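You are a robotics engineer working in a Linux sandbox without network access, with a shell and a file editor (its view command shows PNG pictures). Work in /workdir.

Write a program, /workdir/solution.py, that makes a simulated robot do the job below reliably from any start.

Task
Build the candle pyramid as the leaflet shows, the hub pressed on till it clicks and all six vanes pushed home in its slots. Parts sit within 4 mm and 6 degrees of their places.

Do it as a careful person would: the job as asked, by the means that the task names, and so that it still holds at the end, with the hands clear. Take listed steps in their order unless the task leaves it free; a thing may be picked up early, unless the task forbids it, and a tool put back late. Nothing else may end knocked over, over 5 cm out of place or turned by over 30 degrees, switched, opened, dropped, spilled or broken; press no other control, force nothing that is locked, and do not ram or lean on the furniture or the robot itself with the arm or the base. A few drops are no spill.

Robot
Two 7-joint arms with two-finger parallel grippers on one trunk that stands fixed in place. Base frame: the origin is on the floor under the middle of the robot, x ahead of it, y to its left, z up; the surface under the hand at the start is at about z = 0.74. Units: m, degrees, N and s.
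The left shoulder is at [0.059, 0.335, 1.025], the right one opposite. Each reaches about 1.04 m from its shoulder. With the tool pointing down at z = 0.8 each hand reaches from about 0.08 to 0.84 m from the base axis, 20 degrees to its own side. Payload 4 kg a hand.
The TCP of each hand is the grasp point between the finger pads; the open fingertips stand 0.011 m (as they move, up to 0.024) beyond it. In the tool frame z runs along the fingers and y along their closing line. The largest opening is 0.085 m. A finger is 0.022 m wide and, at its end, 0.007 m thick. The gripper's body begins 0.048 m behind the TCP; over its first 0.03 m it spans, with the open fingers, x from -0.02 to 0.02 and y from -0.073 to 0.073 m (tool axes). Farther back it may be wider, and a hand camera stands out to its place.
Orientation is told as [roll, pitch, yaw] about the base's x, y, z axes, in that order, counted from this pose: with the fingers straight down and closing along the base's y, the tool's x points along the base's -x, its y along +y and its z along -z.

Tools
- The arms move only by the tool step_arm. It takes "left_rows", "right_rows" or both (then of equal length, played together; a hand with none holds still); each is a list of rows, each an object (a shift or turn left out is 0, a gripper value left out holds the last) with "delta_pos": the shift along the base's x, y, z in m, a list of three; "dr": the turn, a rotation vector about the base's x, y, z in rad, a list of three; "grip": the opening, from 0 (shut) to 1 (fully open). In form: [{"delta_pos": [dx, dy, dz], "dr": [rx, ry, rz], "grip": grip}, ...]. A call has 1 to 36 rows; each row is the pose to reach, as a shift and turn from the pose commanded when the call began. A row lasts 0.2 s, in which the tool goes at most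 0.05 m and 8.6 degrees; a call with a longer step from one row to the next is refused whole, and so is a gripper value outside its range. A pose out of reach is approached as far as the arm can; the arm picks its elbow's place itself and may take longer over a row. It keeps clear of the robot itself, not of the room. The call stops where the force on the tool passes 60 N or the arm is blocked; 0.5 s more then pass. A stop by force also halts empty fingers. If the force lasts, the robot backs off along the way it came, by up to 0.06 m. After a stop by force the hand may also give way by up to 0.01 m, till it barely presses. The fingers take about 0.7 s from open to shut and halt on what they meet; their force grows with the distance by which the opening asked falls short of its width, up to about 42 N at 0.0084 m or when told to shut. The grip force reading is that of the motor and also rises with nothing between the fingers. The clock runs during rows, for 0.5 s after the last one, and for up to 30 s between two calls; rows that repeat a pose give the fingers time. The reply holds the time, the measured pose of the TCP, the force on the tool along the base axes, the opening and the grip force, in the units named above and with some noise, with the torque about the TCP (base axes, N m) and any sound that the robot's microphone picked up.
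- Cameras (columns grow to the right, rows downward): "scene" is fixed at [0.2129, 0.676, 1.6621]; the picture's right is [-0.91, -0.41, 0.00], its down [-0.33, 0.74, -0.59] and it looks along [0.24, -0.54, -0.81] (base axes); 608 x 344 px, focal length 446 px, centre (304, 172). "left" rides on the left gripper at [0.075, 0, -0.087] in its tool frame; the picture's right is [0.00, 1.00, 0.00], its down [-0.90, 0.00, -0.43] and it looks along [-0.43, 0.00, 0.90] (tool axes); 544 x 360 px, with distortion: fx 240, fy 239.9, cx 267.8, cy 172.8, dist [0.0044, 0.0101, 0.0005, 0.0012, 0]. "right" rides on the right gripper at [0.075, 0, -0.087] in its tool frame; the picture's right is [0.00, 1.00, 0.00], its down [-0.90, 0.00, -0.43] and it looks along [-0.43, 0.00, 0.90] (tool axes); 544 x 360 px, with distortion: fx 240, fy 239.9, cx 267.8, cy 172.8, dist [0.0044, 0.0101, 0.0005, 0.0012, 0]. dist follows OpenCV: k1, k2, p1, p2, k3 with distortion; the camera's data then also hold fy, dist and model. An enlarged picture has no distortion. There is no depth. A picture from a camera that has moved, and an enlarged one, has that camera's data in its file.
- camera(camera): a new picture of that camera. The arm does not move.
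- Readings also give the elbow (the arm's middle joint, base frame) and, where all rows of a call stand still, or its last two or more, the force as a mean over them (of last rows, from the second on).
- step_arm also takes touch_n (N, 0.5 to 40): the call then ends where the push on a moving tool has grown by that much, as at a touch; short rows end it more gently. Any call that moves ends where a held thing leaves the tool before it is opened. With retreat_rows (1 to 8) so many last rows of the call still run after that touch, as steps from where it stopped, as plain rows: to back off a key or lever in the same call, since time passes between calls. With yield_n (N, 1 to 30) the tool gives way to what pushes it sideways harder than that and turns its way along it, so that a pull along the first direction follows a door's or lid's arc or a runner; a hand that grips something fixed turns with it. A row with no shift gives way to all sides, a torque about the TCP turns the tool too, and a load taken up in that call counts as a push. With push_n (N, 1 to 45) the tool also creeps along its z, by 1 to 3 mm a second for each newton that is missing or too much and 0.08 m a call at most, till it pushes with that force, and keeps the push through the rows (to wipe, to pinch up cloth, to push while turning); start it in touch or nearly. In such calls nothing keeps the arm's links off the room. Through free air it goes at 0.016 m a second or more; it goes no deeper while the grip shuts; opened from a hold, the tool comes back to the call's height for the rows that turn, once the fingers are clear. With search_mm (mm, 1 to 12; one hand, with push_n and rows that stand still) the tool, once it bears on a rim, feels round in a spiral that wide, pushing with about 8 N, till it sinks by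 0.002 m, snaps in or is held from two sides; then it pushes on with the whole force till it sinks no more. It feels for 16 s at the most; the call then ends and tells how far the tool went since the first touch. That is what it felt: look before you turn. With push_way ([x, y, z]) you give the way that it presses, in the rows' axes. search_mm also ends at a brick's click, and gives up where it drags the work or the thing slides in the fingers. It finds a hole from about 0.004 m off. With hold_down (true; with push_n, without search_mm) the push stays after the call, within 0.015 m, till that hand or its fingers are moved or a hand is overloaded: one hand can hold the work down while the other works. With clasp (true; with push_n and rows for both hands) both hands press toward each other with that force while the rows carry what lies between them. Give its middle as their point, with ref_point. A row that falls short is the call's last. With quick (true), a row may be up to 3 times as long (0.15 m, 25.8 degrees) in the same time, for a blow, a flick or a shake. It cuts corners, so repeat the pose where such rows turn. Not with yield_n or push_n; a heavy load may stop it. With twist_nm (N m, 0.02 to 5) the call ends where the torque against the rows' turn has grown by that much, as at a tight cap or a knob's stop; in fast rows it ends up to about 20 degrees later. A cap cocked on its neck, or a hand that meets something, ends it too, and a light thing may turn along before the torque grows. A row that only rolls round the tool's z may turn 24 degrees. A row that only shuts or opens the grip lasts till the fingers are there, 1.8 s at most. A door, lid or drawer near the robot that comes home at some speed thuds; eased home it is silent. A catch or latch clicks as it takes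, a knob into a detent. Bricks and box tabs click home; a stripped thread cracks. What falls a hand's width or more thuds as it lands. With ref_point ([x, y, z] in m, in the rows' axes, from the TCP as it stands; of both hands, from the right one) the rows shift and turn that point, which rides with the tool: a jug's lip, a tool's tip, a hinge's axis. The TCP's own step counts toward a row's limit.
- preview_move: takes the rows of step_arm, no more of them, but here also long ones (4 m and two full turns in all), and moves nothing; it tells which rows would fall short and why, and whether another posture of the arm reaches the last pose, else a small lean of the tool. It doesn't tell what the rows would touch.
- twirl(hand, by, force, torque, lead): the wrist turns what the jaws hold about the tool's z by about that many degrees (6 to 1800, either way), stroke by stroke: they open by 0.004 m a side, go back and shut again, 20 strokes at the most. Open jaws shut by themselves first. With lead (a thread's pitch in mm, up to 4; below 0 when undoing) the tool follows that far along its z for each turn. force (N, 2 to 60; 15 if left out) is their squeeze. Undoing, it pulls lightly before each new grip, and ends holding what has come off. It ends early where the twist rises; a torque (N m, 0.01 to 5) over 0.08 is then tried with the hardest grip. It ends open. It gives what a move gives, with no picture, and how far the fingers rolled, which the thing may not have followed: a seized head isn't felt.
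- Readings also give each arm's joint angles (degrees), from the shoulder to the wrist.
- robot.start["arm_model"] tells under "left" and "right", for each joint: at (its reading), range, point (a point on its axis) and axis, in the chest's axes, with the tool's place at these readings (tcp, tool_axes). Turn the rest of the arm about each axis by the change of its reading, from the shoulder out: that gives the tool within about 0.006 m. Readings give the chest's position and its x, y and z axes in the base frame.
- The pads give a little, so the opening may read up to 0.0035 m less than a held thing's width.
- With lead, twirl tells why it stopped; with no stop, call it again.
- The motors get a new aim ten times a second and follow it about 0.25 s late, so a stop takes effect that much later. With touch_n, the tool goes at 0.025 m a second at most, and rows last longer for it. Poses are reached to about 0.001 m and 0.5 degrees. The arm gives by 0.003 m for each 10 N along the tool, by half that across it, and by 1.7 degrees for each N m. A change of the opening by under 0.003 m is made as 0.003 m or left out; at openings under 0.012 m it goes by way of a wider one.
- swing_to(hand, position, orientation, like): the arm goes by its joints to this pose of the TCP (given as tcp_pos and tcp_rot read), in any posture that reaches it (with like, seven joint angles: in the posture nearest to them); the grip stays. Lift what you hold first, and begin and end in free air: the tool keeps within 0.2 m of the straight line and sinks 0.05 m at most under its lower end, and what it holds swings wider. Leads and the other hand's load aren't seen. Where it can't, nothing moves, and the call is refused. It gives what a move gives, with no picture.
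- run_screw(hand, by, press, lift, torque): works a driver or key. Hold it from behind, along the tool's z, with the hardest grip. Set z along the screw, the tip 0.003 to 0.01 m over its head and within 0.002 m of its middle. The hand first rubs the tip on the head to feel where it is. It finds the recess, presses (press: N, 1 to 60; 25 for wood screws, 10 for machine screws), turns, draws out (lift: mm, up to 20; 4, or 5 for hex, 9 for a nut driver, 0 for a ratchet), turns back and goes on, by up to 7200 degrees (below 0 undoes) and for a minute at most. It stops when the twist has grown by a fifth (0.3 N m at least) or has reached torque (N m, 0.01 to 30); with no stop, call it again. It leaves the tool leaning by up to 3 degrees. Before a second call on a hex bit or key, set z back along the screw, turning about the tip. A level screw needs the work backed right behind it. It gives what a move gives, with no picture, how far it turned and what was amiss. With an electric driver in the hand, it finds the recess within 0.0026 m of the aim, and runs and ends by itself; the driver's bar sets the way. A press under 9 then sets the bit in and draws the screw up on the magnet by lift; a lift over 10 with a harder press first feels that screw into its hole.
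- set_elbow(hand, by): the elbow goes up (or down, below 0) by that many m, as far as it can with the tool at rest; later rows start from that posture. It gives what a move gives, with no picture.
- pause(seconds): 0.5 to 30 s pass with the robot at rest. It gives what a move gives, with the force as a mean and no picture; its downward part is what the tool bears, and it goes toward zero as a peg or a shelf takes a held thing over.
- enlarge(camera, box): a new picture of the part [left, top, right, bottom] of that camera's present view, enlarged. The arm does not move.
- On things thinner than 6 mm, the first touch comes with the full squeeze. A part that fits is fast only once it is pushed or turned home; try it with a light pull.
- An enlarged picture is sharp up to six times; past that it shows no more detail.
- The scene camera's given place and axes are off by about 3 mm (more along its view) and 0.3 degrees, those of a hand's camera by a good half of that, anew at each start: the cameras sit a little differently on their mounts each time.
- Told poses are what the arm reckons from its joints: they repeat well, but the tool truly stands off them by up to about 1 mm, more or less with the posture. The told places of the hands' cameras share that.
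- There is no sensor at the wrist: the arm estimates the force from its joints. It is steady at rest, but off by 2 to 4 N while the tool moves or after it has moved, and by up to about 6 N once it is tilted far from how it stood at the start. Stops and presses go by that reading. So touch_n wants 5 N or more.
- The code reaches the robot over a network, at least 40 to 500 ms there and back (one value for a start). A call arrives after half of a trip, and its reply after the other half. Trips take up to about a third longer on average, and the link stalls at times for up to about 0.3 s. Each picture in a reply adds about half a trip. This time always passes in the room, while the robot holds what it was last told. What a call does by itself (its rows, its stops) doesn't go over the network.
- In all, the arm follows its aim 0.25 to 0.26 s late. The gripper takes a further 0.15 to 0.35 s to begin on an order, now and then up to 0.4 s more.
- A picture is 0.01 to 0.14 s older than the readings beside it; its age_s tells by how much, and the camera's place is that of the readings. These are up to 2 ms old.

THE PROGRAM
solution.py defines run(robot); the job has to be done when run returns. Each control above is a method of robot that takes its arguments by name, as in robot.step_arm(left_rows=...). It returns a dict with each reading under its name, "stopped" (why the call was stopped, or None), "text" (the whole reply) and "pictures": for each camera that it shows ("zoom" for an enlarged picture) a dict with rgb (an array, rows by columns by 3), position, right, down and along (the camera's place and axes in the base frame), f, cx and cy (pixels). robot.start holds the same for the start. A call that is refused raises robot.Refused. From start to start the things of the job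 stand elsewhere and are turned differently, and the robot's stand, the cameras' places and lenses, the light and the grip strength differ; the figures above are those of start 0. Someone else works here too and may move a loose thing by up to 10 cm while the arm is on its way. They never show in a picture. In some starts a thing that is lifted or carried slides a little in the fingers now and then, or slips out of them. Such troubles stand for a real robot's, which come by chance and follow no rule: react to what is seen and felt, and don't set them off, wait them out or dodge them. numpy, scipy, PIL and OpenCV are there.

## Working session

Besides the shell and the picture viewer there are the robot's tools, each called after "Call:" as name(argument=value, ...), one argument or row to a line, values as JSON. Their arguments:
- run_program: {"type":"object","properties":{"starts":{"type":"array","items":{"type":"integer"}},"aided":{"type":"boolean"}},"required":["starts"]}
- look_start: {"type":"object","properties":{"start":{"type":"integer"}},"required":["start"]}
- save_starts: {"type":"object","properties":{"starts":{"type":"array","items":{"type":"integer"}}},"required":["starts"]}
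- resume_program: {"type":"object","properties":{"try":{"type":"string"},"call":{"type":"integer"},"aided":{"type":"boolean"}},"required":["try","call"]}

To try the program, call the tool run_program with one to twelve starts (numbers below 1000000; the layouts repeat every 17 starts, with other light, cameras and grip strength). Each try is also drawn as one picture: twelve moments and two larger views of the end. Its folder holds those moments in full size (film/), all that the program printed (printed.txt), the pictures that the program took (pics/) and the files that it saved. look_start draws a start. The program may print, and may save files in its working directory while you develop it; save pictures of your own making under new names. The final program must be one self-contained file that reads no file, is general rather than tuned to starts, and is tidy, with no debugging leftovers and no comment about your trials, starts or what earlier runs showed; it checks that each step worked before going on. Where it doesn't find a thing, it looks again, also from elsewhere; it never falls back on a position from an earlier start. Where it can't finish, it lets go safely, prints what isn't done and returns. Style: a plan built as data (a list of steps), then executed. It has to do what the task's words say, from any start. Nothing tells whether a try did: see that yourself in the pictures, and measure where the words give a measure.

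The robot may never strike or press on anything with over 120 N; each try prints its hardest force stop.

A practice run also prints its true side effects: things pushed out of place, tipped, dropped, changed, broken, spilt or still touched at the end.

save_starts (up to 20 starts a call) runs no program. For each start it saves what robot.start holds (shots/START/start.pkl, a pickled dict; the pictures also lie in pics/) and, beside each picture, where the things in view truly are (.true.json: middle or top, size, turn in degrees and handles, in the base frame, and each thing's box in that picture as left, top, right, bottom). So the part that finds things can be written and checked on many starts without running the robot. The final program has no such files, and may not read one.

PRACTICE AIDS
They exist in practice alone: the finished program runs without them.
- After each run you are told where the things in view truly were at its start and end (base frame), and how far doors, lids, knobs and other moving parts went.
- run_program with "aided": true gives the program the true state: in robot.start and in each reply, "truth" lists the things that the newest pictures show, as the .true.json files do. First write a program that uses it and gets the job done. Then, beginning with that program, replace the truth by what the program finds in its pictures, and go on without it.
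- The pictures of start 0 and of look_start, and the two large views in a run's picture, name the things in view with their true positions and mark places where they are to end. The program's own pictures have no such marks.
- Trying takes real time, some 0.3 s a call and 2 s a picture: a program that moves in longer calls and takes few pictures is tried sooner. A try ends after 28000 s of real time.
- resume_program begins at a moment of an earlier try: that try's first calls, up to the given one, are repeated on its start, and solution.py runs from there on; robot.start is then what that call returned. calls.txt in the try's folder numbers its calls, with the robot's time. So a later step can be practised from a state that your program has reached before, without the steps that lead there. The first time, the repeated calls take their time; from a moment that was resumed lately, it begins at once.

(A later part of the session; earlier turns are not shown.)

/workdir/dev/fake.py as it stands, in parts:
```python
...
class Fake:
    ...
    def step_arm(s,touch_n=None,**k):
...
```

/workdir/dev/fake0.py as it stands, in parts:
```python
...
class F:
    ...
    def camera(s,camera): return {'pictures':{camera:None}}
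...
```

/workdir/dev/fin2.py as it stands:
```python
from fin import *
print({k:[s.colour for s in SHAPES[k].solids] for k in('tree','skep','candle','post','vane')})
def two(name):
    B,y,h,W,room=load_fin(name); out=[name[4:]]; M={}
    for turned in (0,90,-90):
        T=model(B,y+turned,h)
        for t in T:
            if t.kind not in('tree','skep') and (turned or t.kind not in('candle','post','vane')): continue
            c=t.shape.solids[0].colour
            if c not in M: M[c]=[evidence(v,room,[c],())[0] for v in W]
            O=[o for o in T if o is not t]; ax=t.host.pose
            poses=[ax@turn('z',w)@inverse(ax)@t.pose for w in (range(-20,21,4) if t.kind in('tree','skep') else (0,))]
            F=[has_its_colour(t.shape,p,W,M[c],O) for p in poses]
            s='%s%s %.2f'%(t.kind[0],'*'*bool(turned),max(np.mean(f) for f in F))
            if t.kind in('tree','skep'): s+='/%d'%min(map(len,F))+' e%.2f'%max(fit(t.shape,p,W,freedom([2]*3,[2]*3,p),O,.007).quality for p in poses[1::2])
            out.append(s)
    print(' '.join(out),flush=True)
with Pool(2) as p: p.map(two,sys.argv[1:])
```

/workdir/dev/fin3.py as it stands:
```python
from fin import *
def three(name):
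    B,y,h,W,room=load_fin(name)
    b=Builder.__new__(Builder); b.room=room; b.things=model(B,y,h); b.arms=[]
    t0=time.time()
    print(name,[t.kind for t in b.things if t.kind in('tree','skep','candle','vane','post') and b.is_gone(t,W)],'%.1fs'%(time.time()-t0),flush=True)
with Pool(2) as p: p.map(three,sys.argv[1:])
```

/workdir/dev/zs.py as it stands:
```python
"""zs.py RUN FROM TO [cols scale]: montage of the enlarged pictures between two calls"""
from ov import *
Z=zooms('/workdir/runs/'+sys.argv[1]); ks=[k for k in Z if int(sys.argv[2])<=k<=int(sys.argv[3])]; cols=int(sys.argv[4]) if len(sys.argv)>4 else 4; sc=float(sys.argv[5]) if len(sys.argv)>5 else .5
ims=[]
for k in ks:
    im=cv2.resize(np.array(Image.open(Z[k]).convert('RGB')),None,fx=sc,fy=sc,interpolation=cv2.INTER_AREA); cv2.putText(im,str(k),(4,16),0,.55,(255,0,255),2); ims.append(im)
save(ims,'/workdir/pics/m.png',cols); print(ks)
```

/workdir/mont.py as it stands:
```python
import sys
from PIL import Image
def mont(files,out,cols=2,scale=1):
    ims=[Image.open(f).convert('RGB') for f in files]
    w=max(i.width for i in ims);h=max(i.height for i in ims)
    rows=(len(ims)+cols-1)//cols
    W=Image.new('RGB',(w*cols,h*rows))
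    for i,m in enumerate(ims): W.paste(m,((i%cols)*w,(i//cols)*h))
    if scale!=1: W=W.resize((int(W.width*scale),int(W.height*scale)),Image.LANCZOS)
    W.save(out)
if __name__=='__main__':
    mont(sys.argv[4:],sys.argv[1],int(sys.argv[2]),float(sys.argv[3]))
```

View /workdir/pics/m.png

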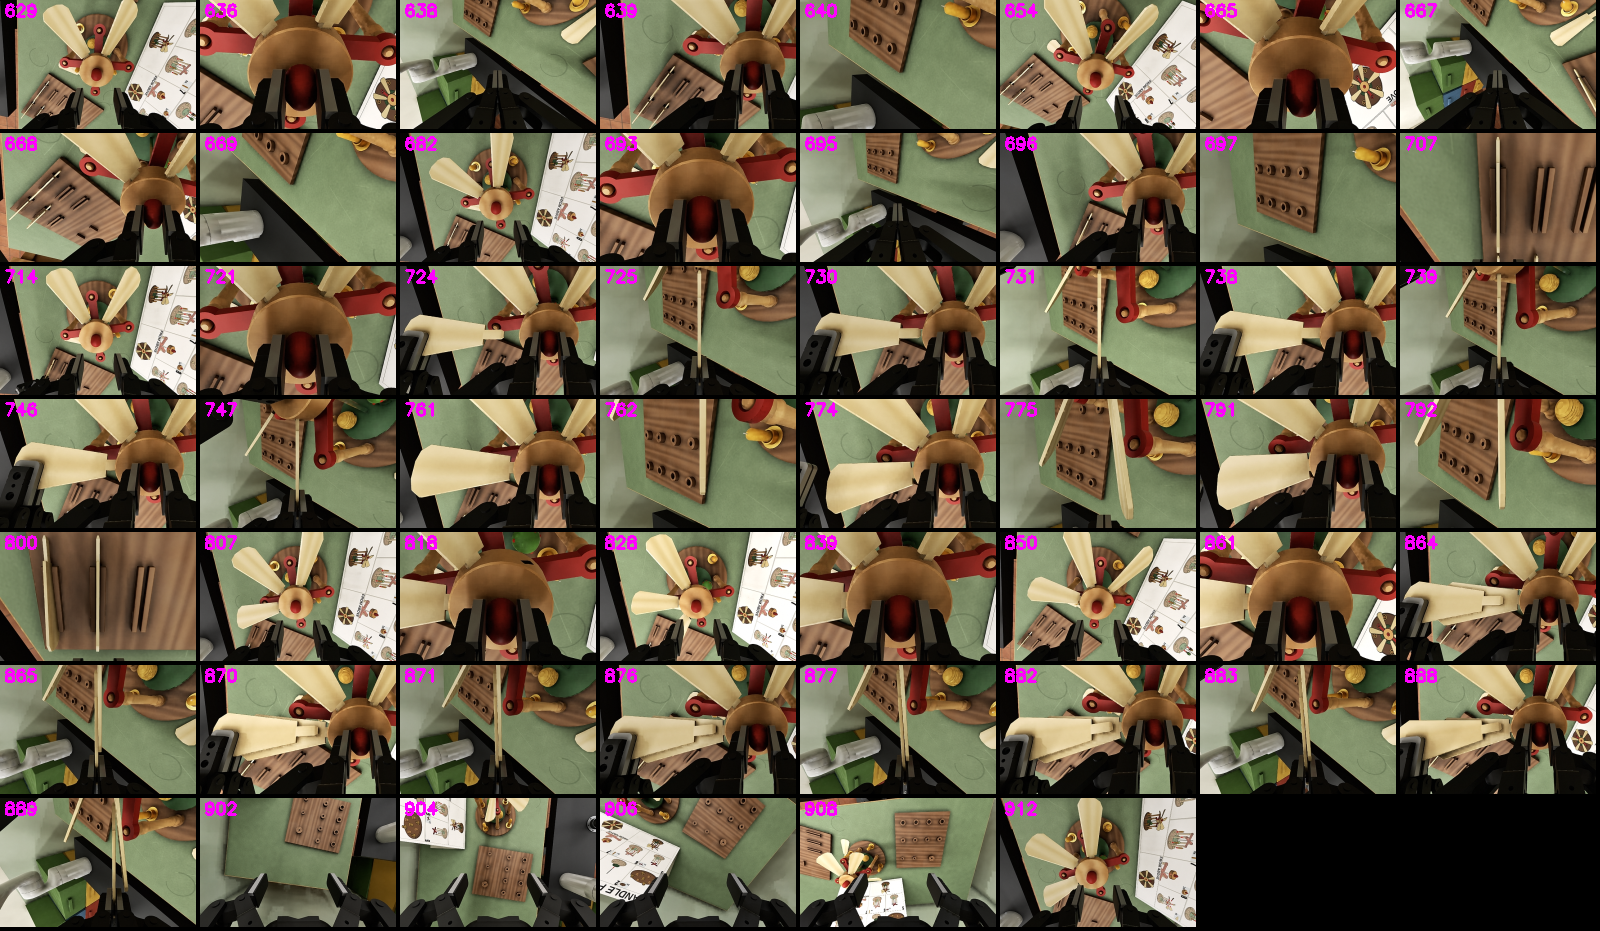

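```bash
cd /workdir/dev; python3 zs.py 055_start156 526 616 5 0.55; sed -n '563,625p' ../runs/055_start156/calls.txt | awk '{printf "%s:%s%s ",$1,$2,($4=="enlarge"?"E":"")}'
```

```text
[526, 534, 548, 551, 552, 557, 558, 563, 564, 579, 580, 595, 596, 613, 614]
563:981.7E 564:981.8E 565:983.5 566:984.5 567:985.5 568:986.6 569:987.6 570:988.7 571:989.7 572:990.7 573:991.7 574:992.8 575:994.4 576:995.8 577:997.0 578:998.8 579:998.9E 580:999.1E 581:1001.0 582:1002.8 583:1003.9 584:1004.9 585:1005.9 586:1006.9 587:1007.9 588:1008.9 589:1009.9 590:1011.0 591:1012.0 592:1013.0 593:1014.6 594:1015.8 595:1015.9E 596:1016.1E 597:1018.5 598:1019.5 599:1020.6 600:1021.6 601:1022.6 602:1023.6 603:1024.6 604:1025.6 605:1026.7 606:1027.7 607:1028.7 608:1029.7 609:1030.7 610:1031.7 611:1032.7 612:1033.9 613:1034.0E 614:1034.2E 615:1039.3 616:1040.9 617:1042.8 618:1044.0 619:1048.8 620:1049.8 621:1051.0 622:1056.1 623:1057.9 624:1060.2 625:1061.2 
```

View /workdir/pics/m.png

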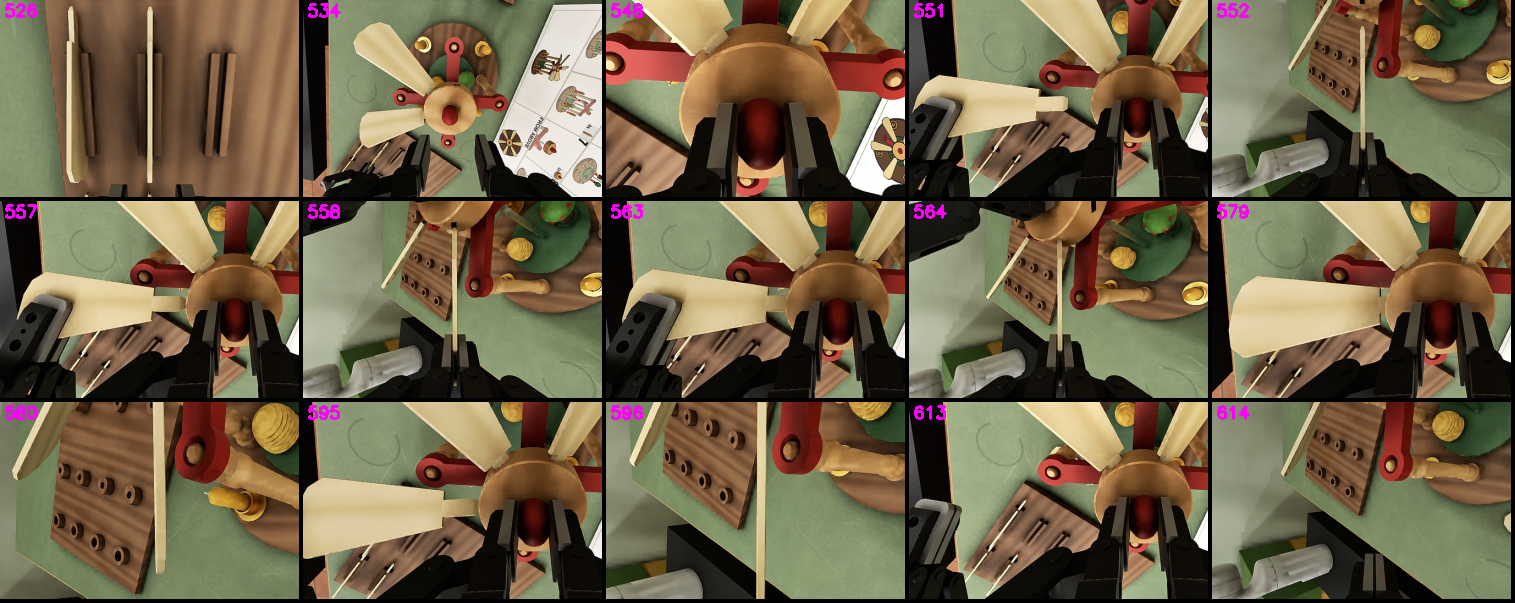

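```bash
cd /workdir && cat > solution.py <<'EOF'
import numpy as np
def run(robot):
    r=robot.start
    for h in('left','right'): print(h,r[h+'_tcp_pos'],r[h+'_tcp_rot'],r[h+'_ft_force'],r[h+'_gripper_width'],r[h+'_grasp_force'])
    for h in('left','right'):
        robot.camera(camera=h)
        robot.enlarge(camera=h,box=[190,190,350,296])
EOF
cd dev; (timeout 900 python3 fin.py $(for s in 156 150 151 152 153 154 155 157 158 159 160; do echo 055_start$s; done) > /tmp/fin055.txt 2>&1 &) ; sed -n 40,70p ../src/s7_plan.py; grep -n "VANE" ../src/s2_shapes.py
```

```text
                  width * MM, cost + abs(lean) / 6 + (not deeper), sink=0.004)
            for x, width, cost in ((10, 10, 0), (42, 31, 0.5), (94, 47, 3)) if abs(slant) < 1
            for yaw in (0, 180) for lean in (0, -12, 12, -25, 25) for deeper in (0, 4)]


SLANTS = (-75, -60, -45, -30, -20, 20, 30, 45, 60, 75)
GRASPS = {
    "turntable": along_axis(165, 6, 10, (0, -20, 20)) + along_axis(120, 6, 14, (-60, -45, 45, 60), 1),
    "tree": along_axis(49, 32, 10, SLANTS) + along_axis(49, 32, 18, SLANTS, 1.5),
    "skep": along_axis(18, 29, 14, SLANTS) + along_axis(17, 29, 18, SLANTS, 0.5) + along_axis(22, 28, 18, SLANTS, 1.5),
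    "post": along_axis(144, 17, 5, (0,)) + along_axis(110, 14, 21, (-60, 60, 75, 90), 1),
    "candle": along_axis(48, 14, 10, (0, -12, -24, 12)) + along_axis(50, 14, 22, (-75, -60, 60, 75), 1),
    "cross": [Grasp(backed(shift(0, 0, 5.5 * MM) @ leaning(45, 0), depth * MM), 44 * MM, cost)
              for depth, cost in ((13, 0), (18, 1))],
    "hub": along_axis(34.5, 18, 14, (0,)) + along_axis(38, 18, 16, (-60, -45, 45, 60), 1),
    "vane": [by_faces(84, 14, 50), by_faces(86, 13, 38, 0.5), by_faces(82, 14, 62, 0.5), by_faces(86, 15, 74, 2),
             by_faces(90, 16, 84, 3)],
}

# Poses of the shut fingers with their side at a vane's end, the surest first.
# The end meets them a little off their middle, toward which it moves as the arm gives.
PUSHERS = [by_faces(VANE_LENGTH, 0, slope).pose @ shift(-10.5 * MM, 2 * MM, -13 * MM) for slope in (81, 77, 72, 66, 60, 50)]

# Holds on the knob of the hub once it is on. Leaning, a hand reaches farther.
KNOB = 18 * MM
HOLDS = [hold for lean in (0, -12, 12, -24) for hold in along_axis(34.5 + abs(lean) / 5, KNOB / MM, 14, (lean,), abs(lean) / 30)]

# Grasps that only serve to lift a part that lies awkwardly, for the other hand or for a better place.
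LIFTS = {
    "turntable": along_axis(90, 6, 18, (-90, -70, 70, 90)),
    "tree": along_axis(49, 32, 16, (0, -95, 95, -120, 120)) + along_axis(20, 14, 21, (-105, -85, 85, 105)),
21:        [(21.3, 11), (96.3, 23.9), (104, 17.9), (VANE_LENGTH, 8)], [(0, 2.9), (3.2, 5.1), (22.3, 5.1)])]
36:PEG, TENON, SLOT_DEPTH, POST_LENGTH, VANE_LENGTH, CROSS_TOP = 9.0, 12.0, 18.0, 176.0, 107.0, 11.0
38:POST_ROW, VANE_RACKS = (-96, -32, 32, 96), list(itertools.product((-31, -156), (-97, -144, -191)))
79:           for x, y in VANE_RACKS for side in (-4.5, 4.5)]),
95:    + [("vane", shift(x * MM, y * MM, 7.5 * MM) @ turn("y", ON_EDGE) @ turn("x", 90)) for x, y in VANE_RACKS],
```

Call:
resume_program(
  try="055_start156",
  call=593,
)

```text
start 156: the program ran to its end; ended at 1015 s after 4 calls; force stops 0; side effects: advent hub is still touched; advent vane2 is still touched; picture: runs/056_start156/film.png
truly, at the start (base frame, m): pyramid base middle [0.495, 0.006, 0.758], turned -77.0 degrees; pyramid turntable middle [0.473, 0.504, 0.844], turned -161.0 degrees; skep figure middle [0.261, 0.115, 0.762], turned -126.0 degrees; apple tree figure middle [0.555, 0.347, 0.767], turned -42.0 degrees; turned post middle [0.419, 0.419, 0.844], turned -94.0 degrees; beeswax candle middle [0.334, 0.425, 0.79], turned -94.0 degrees; turned post middle [0.414, 0.355, 0.844], turned -94.0 degrees; beeswax candle middle [0.329, 0.361, 0.79], turned -94.0 degrees; turned post middle [0.409, 0.291, 0.844], turned -94.0 degrees; beeswax candle middle [0.325, 0.297, 0.79], turned -94.0 degrees; turned post middle [0.405, 0.227, 0.844], turned -94.0 degrees; beeswax candle middle [0.32, 0.233, 0.79], turned -94.0 degrees; pyramid cross middle [0.465, -0.389, 0.77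], turned -113.0 degrees; pyramid vane middle [0.415, -0.257, 0.771], turned -113.0 degrees; pyramid vane middle [0.366, -0.373, 0.771], turned -113.0 degrees; pyramid vane middle [0.371, -0.239, 0.771], turned -113.0 degrees
truly, at the end (base frame, m): pyramid base middle [0.496, 0.006, 0.758], turned -77.0 degrees; pyramid turntable middle [0.498, 0.006, 0.862], turned -39.0 degrees; skep figure middle [0.474, 0.025, 0.805], turned 65.0 degrees; turned post middle [0.563, 0.021, 0.845], turned -76.0 degrees; beeswax candle middle [0.543, 0.082, 0.793], turned -31.0 degrees; turned post middle [0.481, 0.072, 0.845], turned -77.0 degrees; beeswax candle middle [0.45, -0.07, 0.793], turned 133.0 degrees; turned post middle [0.431, -0.01, 0.845], turned -77.0 degrees; beeswax candle middle [0.421, 0.053, 0.793], turned 163.0 degrees; turned post middle [0.513, -0.06, 0.845], turned -47.0 degrees; beeswax candle middle [0.573, -0.041, 0.793], turned -62.0 degrees; pyramid cross middle [0.498, 0.006, 0.926], turned -77.0 degrees; pyramid vane middle [0.51, 0.071, 0.96], turned 81.0 degrees; pyramid vane middle [0.448, 0.047, 0.961], turned 141.0 degrees; pyramid vane middle [0.437, -0.018, 0.962], turned -160.0 degrees; pyramid vane middle [0.323, -0.354, 0.771], turned -113.0 degrees
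left [0.4989, 0.0048, 0.9956] [0.8, -1.0, -72.5] [-0.2, 2.0, 16.7] 0.0176 34.4
right [0.3782, -0.0513, 0.9766] [-44.8, 3.4, -165.7] [-0.7, 0.4, -1.2] 0.0 24.0
```

```bash
cd /workdir; cp dev/solution_049.py solution.py; ls runs/056_start156/pics/*.png; python3 mont.py pics/m.png 2 1 $(ls runs/056_start156/pics/*.png | tail -4); cat /tmp/fin055.txt
```

```text
runs/056_start156/pics/648_left.png
runs/056_start156/pics/649_zoom.png
runs/056_start156/pics/650_right.png
runs/056_start156/pics/651_zoom.png
055_start156 base q 0.46 [0.4988 0.0039] vane q 0.45 tree q 0.78 off -1.0
055_start151 base q 0.45 [0.5452 0.0306] vane q 0.38 tree q 0.52 off -0.4
055_start150 base q 0.44 [ 0.5218 -0.0293] vane q 0.41 tree q 0.77 off -0.9
055_start152 base q 0.30 [0.5639 0.066 ] vane q 0.35 tree q 0.59 off 1.5
055_start153 base q 0.37 [0.3956 0.0421] vane q 0.49 tree q 0.61 off -1.5
055_start155 base q 0.47 [0.5278 0.0703] vane q 0.47 tree q 0.67 off -0.7
055_start154 base q 0.44 [0.468  0.0008] vane q 0.49 tree q 0.52 off -2.4
055_start157 base q 0.41 [ 0.3652 -0.0196] vane q 0.50 tree q 0.59 off 1.9
055_start158 base q 0.46 [ 0.4043 -0.025 ] vane q 0.55 tree q 0.64 off -0.6
055_start160 base q 0.43 [ 0.4951 -0.0443] vane q 0.51 tree q 0.62 off -0.1
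055_start159 base q 0.35 [ 0.5325 -0.1202] vane q 0.55 tree q 0.62 off 2.0
```

View /workdir/pics/m.png

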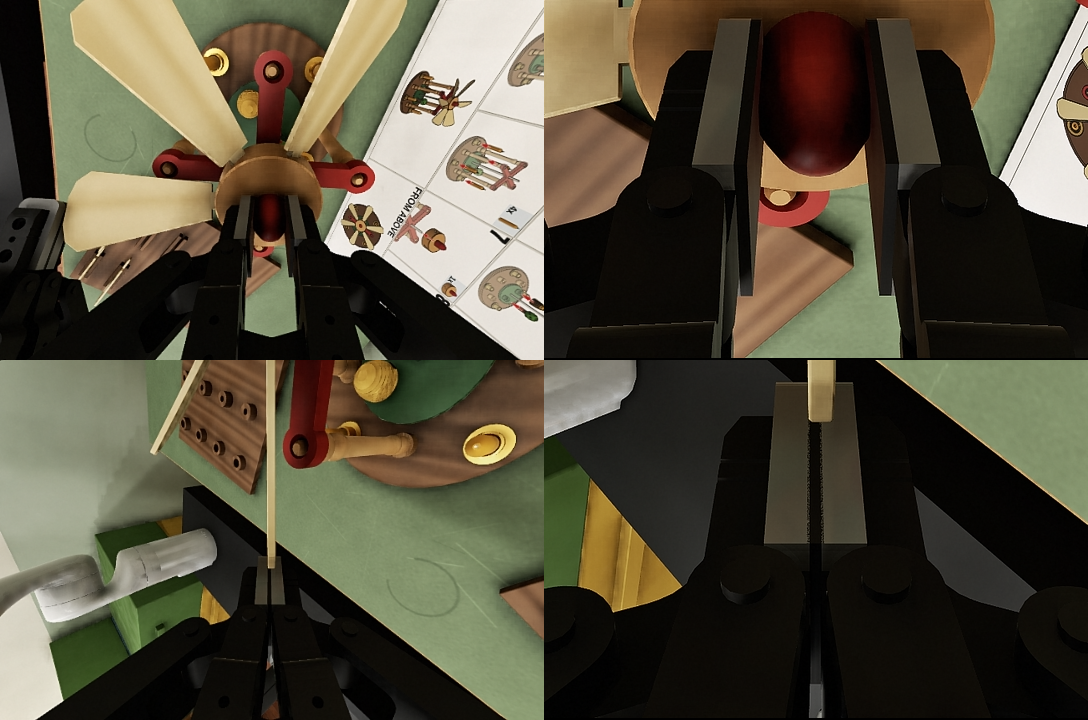

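```bash
cd /workdir && cat > solution.py <<'EOF'
import numpy as np
def run(robot):
    out=np.array([np.cos(np.radians(-160)),np.sin(np.radians(-160)),0])
    def say(t,r): print(t,r['right_tcp_pos'],'pull %.1f'%-(np.array(r['right_ft_force'])@out),r['right_ft_force'],r['left_ft_force'],r['right_gripper_width'],r['right_grasp_force'],r['stopped'])
    for k in range(3): say('back',robot.step_arm(right_rows=[dict(delta_pos=list(out*0.0012))]*2))
    robot.enlarge(camera='right',box=[230,180,310,233])
    say('open',robot.step_arm(right_rows=[dict(grip=0.013/0.085)]))
    robot.enlarge(camera='right',box=[190,160,350,266])
    say('away',robot.step_arm(right_rows=[dict(delta_pos=list(out*0.004*k)) for k in range(1,5)]))
    robot.camera(camera='left')
EOF
grep -n "def set_fingers" -A16 src/s6_cell.py; grep -n "def slide" -A16 src/s6_cell.py; grep -n "def step" -A30 src/s6_cell.py; grep -n "ROOM_TO" src/s[1-7]*.py | head -3
```

```text
106:    def set_fingers(self, arm, opening):
107-        self.call("step_arm", **{arm.side + "_rows": [{"grip": float(min(opening / WIDEST, 1))}]})
108-
109-    def park(self, arm):
110-        """Takes the hand out of the way, and the arm back to a posture that leaves all joints room."""
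111-        stuck = False
112-        for _ in range(10):
113-            to_go = (arm.park - arm.pose)[:3, 3]
114-            if length(to_go) < 0.01:
115-                break
116-            route, stuck = not stuck and self.route(arm, arm.park, moved(arm.pose, to_go)), False
117-            if route:
118-                try:
119-                    self.play(arm, route)
120-                except Trouble:
121-                    stuck = True
122-            elif self.can_swing(arm):
87:    def slide(self, arm, goal, stride=0.015, **options):
88-        """Goes straight to a pose nearby, and tells whether something stopped the hand."""
89-        return bool(self.step({arm: [*path(arm.pose, goal, stride=stride)[1::2], goal]}, **options)["stopped"])
90-
91-    def steer(self, arm, goal, **options):
92-        """Goes to a pose nearby more closely than one move does, and tells whether nothing stopped the hand."""
93-        return not any(length((arm.pose - goal)[:3, 3]) > 0.00035 and self.slide(arm, goal, **options) for _ in range(4))
94-
95-    def route(self, arm, *goals):
96-        """The route to the first of the goals to which there is one."""
97-        outline, things, other = arm.outline(), self.without(arm.held), self.other(arm).body()
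98-        return next(filter(None, (find_route(arm, arm.pose, arm.joints, goal, outline, things, other) for goal in goals)), None)
99-
100-    def travel(self, arm, goal):
101-        route = self.route(arm, goal)
102-        if not route:
103-            raise Trouble(f"the {arm.side} hand finds no free way")
72:    def step(self, moves, **options):
73-        """One call of rows, given as poses for each arm that moves."""
74-        rows = {arm.side + "_rows": [dict(zip(("delta_pos", "dr"), np.array(between(arm.pose, pose)).tolist()))
75-                                     for pose in poses] for arm, poses in moves.items()}
76-        return self.call("step_arm", **rows, **options)
77-
78-    def play(self, arm, route):
79-        """Follows a route through free air."""
80-        for first in range(0, len(route.rows), 21):
81-            chunk = route.rows[first:first + 21]
82-            stop = self.step({arm: chunk})["stopped"]
83-            by, rotation = between(arm.pose, chunk[-1])
84-            if stop or length(by) > 0.008 or length(rotation) > 0.06:
85-                raise Trouble(f"the {arm.side} hand did not get through: {stop}")
86-
87-    def slide(self, arm, goal, stride=0.015, **options):
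88-        """Goes straight to a pose nearby, and tells whether something stopped the hand."""
89-        return bool(self.step({arm: [*path(arm.pose, goal, stride=stride)[1::2], goal]}, **options)["stopped"])
90-
91-    def steer(self, arm, goal, **options):
92-        """Goes to a pose nearby more closely than one move does, and tells whether nothing stopped the hand."""
93-        return not any(length((arm.pose - goal)[:3, 3]) > 0.00035 and self.slide(arm, goal, **options) for _ in range(4))
94-
95-    def route(self, arm, *goals):
96-        """The route to the first of the goals to which there is one."""
97-        outline, things, other = arm.outline(), self.without(arm.held), self.other(arm).body()
98-        return next(filter(None, (find_route(arm, arm.pose, arm.joints, goal, outline, things, other) for goal in goals)), None)
99-
100-    def travel(self, arm, goal):
101-        route = self.route(arm, goal)
102-        if not route:
src/s7_plan.py:6:ROOM_TO_GRASP, ROOM_TO_LET_GO = 0.018, 0.01
src/s7_plan.py:8:Grasp = collections.namedtuple("Grasp", "pose width cost room sink", defaults=[0.0, ROOM_TO_GRASP, 0.0])
src/s7_plan.py:161:                spheres = placed(poses[0] @ tools, hand_spheres(grasp.width + ROOM_TO_GRASP / 2))
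```

Call:
resume_program(
  try="055_start156",
  call=593,
)

```text
start 156: the program ran to its end; ended at 1021 s after 8 calls; force stops 0; side effects: advent hub is still touched; picture: runs/057_start156/film.png
truly, at the start (base frame, m): pyramid base middle [0.495, 0.006, 0.758], turned -77.0 degrees; pyramid turntable middle [0.473, 0.504, 0.844], turned -161.0 degrees; skep figure middle [0.261, 0.115, 0.762], turned -126.0 degrees; apple tree figure middle [0.555, 0.347, 0.767], turned -42.0 degrees; turned post middle [0.419, 0.419, 0.844], turned -94.0 degrees; beeswax candle middle [0.334, 0.425, 0.79], turned -94.0 degrees; turned post middle [0.414, 0.355, 0.844], turned -94.0 degrees; beeswax candle middle [0.329, 0.361, 0.79], turned -94.0 degrees; turned post middle [0.409, 0.291, 0.844], turned -94.0 degrees; beeswax candle middle [0.325, 0.297, 0.79], turned -94.0 degrees; turned post middle [0.405, 0.227, 0.844], turned -94.0 degrees; beeswax candle middle [0.32, 0.233, 0.79], turned -94.0 degrees; pyramid cross middle [0.465, -0.389, 0.77], turned -113.0 degrees; pyramid vane middle [0.415, -0.257, 0.771], turned -113.0 degrees; pyramid vane middle [0.366, -0.373, 0.771], turned -113.0 degrees; pyramid vane middle [0.371, -0.239, 0.771], turned -113.0 degrees
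truly, at the end (base frame, m): pyramid base middle [0.496, 0.006, 0.758], turned -77.0 degrees; pyramid turntable middle [0.498, 0.006, 0.862], turned -39.0 degrees; skep figure middle [0.474, 0.025, 0.805], turned 65.0 degrees; apple tree figure middle [0.52, -0.013, 0.815], turned -178.0 degrees; turned post middle [0.563, 0.021, 0.845], turned -76.0 degrees; beeswax candle middle [0.543, 0.082, 0.793], turned -31.0 degrees; turned post middle [0.481, 0.072, 0.845], turned -77.0 degrees; beeswax candle middle [0.45, -0.07, 0.793], turned 133.0 degrees; turned post middle [0.431, -0.01, 0.845], turned -77.0 degrees; beeswax candle middle [0.421, 0.053, 0.793], turned 163.0 degrees; turned post middle [0.513, -0.06, 0.845], turned -47.0 degrees; pyramid cross middle [0.498, 0.006, 0.926], turned -77.0 degrees; pyramid vane middle [0.51, 0.071, 0.961], turned 81.0 degrees; pyramid vane middle [0.448, 0.047, 0.961], turned 141.0 degrees; pyramid vane middle [0.434, -0.02, 0.96], turned -159.0 degrees; pyramid vane middle [0.323, -0.354, 0.771], turned -113.0 degrees
back [0.3772, -0.052, 0.9769] pull 0.1 [-0.1, 0.5, -1.5] [-0.5, 1.8, 16.6] 0.0 24.2 None
back [0.3757, -0.0523, 0.9775] pull 1.2 [0.9, 1.1, -1.4] [-0.4, 1.7, 16.6] 0.0 23.9 None
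back [0.3746, -0.0528, 0.9774] pull 1.1 [0.7, 1.4, -1.7] [-0.5, 1.7, 16.6] 0.0 27.5 None
open [0.3745, -0.0528, 0.9772] pull 1.3 [0.7, 1.9, -2.0] [-0.5, 1.7, 16.5] 0.0128 0.1 None
away [0.3595, -0.058, 0.9773] pull 1.6 [1.2, 1.5, -0.9] [-0.4, 1.7, 16.6] 0.0128 0.1 None
```

```bash
cd /workdir && cp dev/solution_049.py solution.py; python3 mont.py pics/m.png 3 0.8 $(ls runs/057_start156/pics/*.png | tail -3); cd dev; timeout 300 python3 fin3.py $(for s in 156 150 151 152 153 154 155 157 158 159 160; do echo 055_start$s; done); timeout 200 python3 fin2.py 055_start156 055_start157
```

```text
055_start151 [] 1.1s
055_start156 ['vane'] 1.8s
055_start152 [] 1.1s
055_start150 [] 1.3s
055_start153 [] 1.2s
055_start155 [] 1.1s
055_start154 [] 1.2s
055_start157 [] 1.2s
055_start158 [] 1.1s
055_start159 [] 1.1s
055_start160 [] 1.8s
{'tree': ['leaf', 'bark', 'peg'], 'skep': ['straw', 'peg'], 'candle': ['wax'], 'post': ['beech'], 'vane': ['veneer', 'veneer']}
start156 p 0.96 p 0.84 p 0.89 p 0.88 c 0.95 c 0.95 c 0.92 c 0.95 t 0.76/88 e0.78 s 0.89/177 e0.57 v 0.96 v 0.83 v 0.03 v 0.72 v 0.44 v 0.54 t* 0.03/204 e0.24 s* 0.12/65 e0.37 t* 0.00/31 e0.35 s* 0.01/249 e0.17
start157 p 0.90 p 0.92 p 0.88 p 0.87 c 0.96 c 0.95 c 0.92 c 0.83 t 0.79/166 e0.58 s 0.85/298 e0.48 v 0.85 v 0.91 v 0.84 v 0.78 v 0.84 v 0.78 t* 0.08/57 e0.42 s* 0.06/155 e0.27 t* 0.11/108 e0.32 s* 0.16/57 e0.27
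```

View /workdir/pics/m.png

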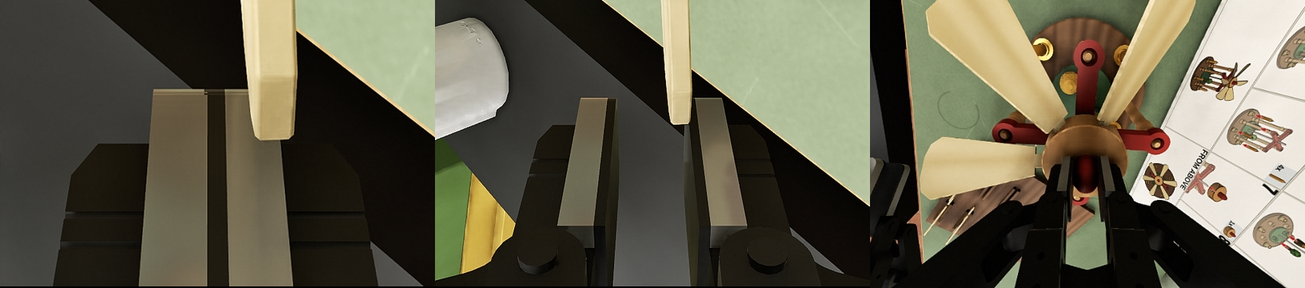

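```bash
cd /workdir; grep -n "pushes\|Step(" src/s7_plan.py; ls runs | tr '\n' ' ' | tail -c 1500
```

```text
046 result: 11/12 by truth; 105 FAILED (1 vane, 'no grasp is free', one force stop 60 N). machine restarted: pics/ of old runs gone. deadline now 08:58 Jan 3
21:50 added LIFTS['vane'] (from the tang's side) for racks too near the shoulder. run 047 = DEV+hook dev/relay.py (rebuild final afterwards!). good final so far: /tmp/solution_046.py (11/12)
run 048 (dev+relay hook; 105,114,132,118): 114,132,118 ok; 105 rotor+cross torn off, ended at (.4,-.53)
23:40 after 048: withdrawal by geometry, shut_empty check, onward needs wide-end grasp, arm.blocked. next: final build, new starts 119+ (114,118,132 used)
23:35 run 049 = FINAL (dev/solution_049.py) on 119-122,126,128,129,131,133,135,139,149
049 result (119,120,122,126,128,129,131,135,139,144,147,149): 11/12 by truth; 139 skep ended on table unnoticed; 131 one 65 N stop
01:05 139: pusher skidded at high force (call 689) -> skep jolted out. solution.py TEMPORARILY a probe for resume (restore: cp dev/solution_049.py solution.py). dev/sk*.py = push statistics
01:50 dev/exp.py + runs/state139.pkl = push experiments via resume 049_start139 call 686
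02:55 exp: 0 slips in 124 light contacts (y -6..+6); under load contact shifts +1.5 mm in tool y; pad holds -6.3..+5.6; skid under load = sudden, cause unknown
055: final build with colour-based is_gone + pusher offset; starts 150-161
9:Step = collections.namedtuple("Step", "kind host seats depth pushes hover closes_in", defaults=[(), 0.034, ()])
103:# The leaflet's steps: the part, what takes it, its seats there, how deep it goes in, the pushes that send it home,
106:    Step("turntable", "base", round_seats(0, 1, 0, BEARING_TOP - DISC_LOW), DISC_LOW * MM, (10,)),
107:    Step("tree", "turntable", FIGURE_SEATS, PEG * MM),
108:    Step("skep", "turntable", FIGURE_SEATS, PEG * MM),
109:    *4 * [Step("post", "base", round_seats(POST_CIRCLE, 4, 0, POST_FOOT), TENON * MM, (15, 24))],
110:    Step("cross", "base", round_seats(0, 1, 0, POST_FOOT + POST_LENGTH - TENON), 48 * MM, (15, 24), closes_in=("tree", "skep", "post")),
111:    *4 * [Step("candle", "base", round_seats(CUP_CIRCLE, 4, 45, 18), 16 * MM, (10, 18))],
112:    Step("hub", "turntable", round_seats(0, 1, 0, SHAFT_TOP - 18), 18 * MM, (20, 28, 36, 45, 45)),
113:    *6 * [Step("vane", "hub", [slot_frame(k) @ shift(-SLOT_DEPTH * MM) for k in range(6)], SLOT_DEPTH * MM,
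210:        """The cost and the pose of the other hand's hold on the hub, with a finger behind the knob as this one pushes."""
1 fake_start222 fake_start223 fake_start224 fake_start225 fake_start226 fake_start227 fake_start228 fake_start229 fake_start23 fake_start230 fake_start231 fake_start232 fake_start233 fake_start234 fake_start235 fake_start236 fake_start237 fake_start238 fake_start239 fake_start24 fake_start25 fake_start26 fake_start27 fake_start28 fake_start29 fake_start3 fake_start30 fake_start4 fake_start5 fake_start52 fake_start53 fake_start54 fake_start55 fake_start56 fake_start57 fake_start58 fake_start59 fake_start6 fake_start60 fake_start61 fake_start62 fake_start63 fake_start64 fake_start65 fake_start66 fake_start67 fake_start68 fake_start69 fake_start7 fake_start70 fake_start71 fake_start75 fake_start76 fake_start8 fake_start80 fake_start81 fake_start82 fake_start9 fake_startL11 fake_startL12 fake_startL13 fake_startL16 fake_startL3 fake_startL4 fake_startL5 fake_startL6 fake_startL8 fake_starte117pkl fake_starte131pkl fake_starte257pkl fake_starte442pkl fake_starte847pkl fake_starts0 fake_starts1 fake_starts10 fake_starts11 fake_starts2 fake_starts3 fake_starts4 fake_starts40 fake_starts41 fake_starts42 fake_starts43 fake_starts44 fake_starts45 fake_starts46 fake_starts47 fake_starts48 fake_starts49 fake_starts5 fake_starts50 fake_starts51 fake_starts6 fake_starts61 fake_starts62 fake_starts63 fake_starts65 fake_starts66 fake_starts7 fake_starts70 fake_starts71 fake_starts72 fake_starts73 fake_starts74 fake_starts77 fake_starts78 fake_starts79 fake_starts83 fake_starts9 state139.pkl 
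```

```bash
cd /workdir && sed -n 113,116p src/s7_plan.py; cat > solution.py <<'EOF'
import numpy as np
def run(robot):
    out=np.array([np.cos(np.radians(-160)),np.sin(np.radians(-160)),0]); p0=np.array(robot.start['right_tcp_pos']); l0=np.array(robot.start['left_tcp_pos'])
    def say(t,r): print(t,'R %.1f L %.1f'%((r['right_tcp_pos']-p0)@out*1e3,(r['left_tcp_pos']-l0)@out*1e3),'pull %.1f %.1f'%(-(np.array(r['right_ft_force'])@out),np.array(r['left_ft_force'])@out),r['right_gripper_width'],r['stopped'] or '',r.get('heard') or '')
    def pic(): robot.enlarge(camera='left',box=[160,150,280,230])
    pic()
    say('open',robot.step_arm(right_rows=[dict(grip=0.013/0.085)]))
    pic()
    say('wait',robot.pause(seconds=3))
    pic()
    say('in',robot.step_arm(right_rows=[dict(delta_pos=list(-out*0.004*k)) for k in range(1,5)]))
    say('shut',robot.step_arm(right_rows=[dict(grip=0)]))
    pic()
    for k in range(8): say('back',robot.step_arm(right_rows=[dict(delta_pos=list(out*0.0012))]*2))
    pic()
EOF
```

```text
    *6 * [Step("vane", "hub", [slot_frame(k) @ shift(-SLOT_DEPTH * MM) for k in range(6)], SLOT_DEPTH * MM,
               (33, 41, 41, 44, 41, 45, 45, 45), hover=0.02)],
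]
```

Call:
resume_program(
  try="055_start156",
  call=593,
)

```text
start 156: the program ran to its end; ended at 1031 s after 17 calls; force stops 0; side effects: advent hub is still touched; advent vane2 is still touched; picture: runs/058_start156/film.png
truly, at the start (base frame, m): pyramid base middle [0.495, 0.006, 0.758], turned -77.0 degrees; pyramid turntable middle [0.473, 0.504, 0.844], turned -161.0 degrees; skep figure middle [0.261, 0.115, 0.762], turned -126.0 degrees; apple tree figure middle [0.555, 0.347, 0.767], turned -42.0 degrees; turned post middle [0.419, 0.419, 0.844], turned -94.0 degrees; beeswax candle middle [0.334, 0.425, 0.79], turned -94.0 degrees; turned post middle [0.414, 0.355, 0.844], turned -94.0 degrees; beeswax candle middle [0.329, 0.361, 0.79], turned -94.0 degrees; turned post middle [0.409, 0.291, 0.844], turned -94.0 degrees; beeswax candle middle [0.325, 0.297, 0.79], turned -94.0 degrees; turned post middle [0.405, 0.227, 0.844], turned -94.0 degrees; beeswax candle middle [0.32, 0.233, 0.79], turned -94.0 degrees; pyramid cross middle [0.465, -0.389, 0.77], turned -113.0 degrees; pyramid vane middle [0.415, -0.257, 0.771], turned -113.0 degrees; pyramid vane middle [0.366, -0.373, 0.771], turned -113.0 degrees; pyramid vane middle [0.371, -0.239, 0.771], turned -113.0 degrees
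truly, at the end (base frame, m): pyramid base middle [0.496, 0.006, 0.758], turned -77.0 degrees; pyramid turntable middle [0.498, 0.006, 0.862], turned -39.0 degrees; skep figure middle [0.474, 0.025, 0.805], turned 65.0 degrees; turned post middle [0.563, 0.021, 0.845], turned -76.0 degrees; beeswax candle middle [0.543, 0.082, 0.793], turned -31.0 degrees; turned post middle [0.481, 0.072, 0.845], turned -77.0 degrees; beeswax candle middle [0.45, -0.07, 0.793], turned 133.0 degrees; turned post middle [0.431, -0.01, 0.845], turned -77.0 degrees; beeswax candle middle [0.421, 0.053, 0.793], turned 163.0 degrees; turned post middle [0.513, -0.06, 0.845], turned -47.0 degrees; beeswax candle middle [0.573, -0.041, 0.793], turned -62.0 degrees; pyramid cross middle [0.498, 0.006, 0.926], turned -77.0 degrees; pyramid vane middle [0.51, 0.071, 0.961], turned 81.0 degrees; pyramid vane middle [0.448, 0.047, 0.961], turned 141.0 degrees; pyramid vane middle [0.428, -0.021, 0.963], turned -160.0 degrees; pyramid vane middle [0.323, -0.354, 0.771], turned -113.0 degrees
open R 0.3 L 0.2 pull 0.0 0.0 0.0128  
wait R 0.4 L 0.2 pull 0.0 0.1 0.0128  
in R -16.0 L 0.3 pull 0.2 0.0 0.0128  
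shut R -15.7 L 0.1 pull 0.3 -0.2 0.0032  
back R -14.7 L 0.4 pull 0.8 0.1 0.0032  
back R -13.4 L 0.3 pull 0.6 -0.1 0.0029  
back R -11.7 L 0.3 pull 0.7 -0.1 0.0032  
back R -11.5 L 0.4 pull 1.0 0.1 0.0032  
back R -9.9 L 0.3 pull 1.3 0.1 0.0029  
back R -8.5 L 0.2 pull 1.1 -0.3 0.0029  
back R -7.7 L 0.2 pull 1.6 -0.2 0.0029  
back R -6.5 L 0.2 pull 1.3 -0.3 0.0032
```

```bash
cd /workdir && cp dev/solution_049.py solution.py; python3 mont.py pics/m.png 3 0.8 $(ls runs/058_start156/pics/*.png | tail -5)
```

```text
(no output)
```

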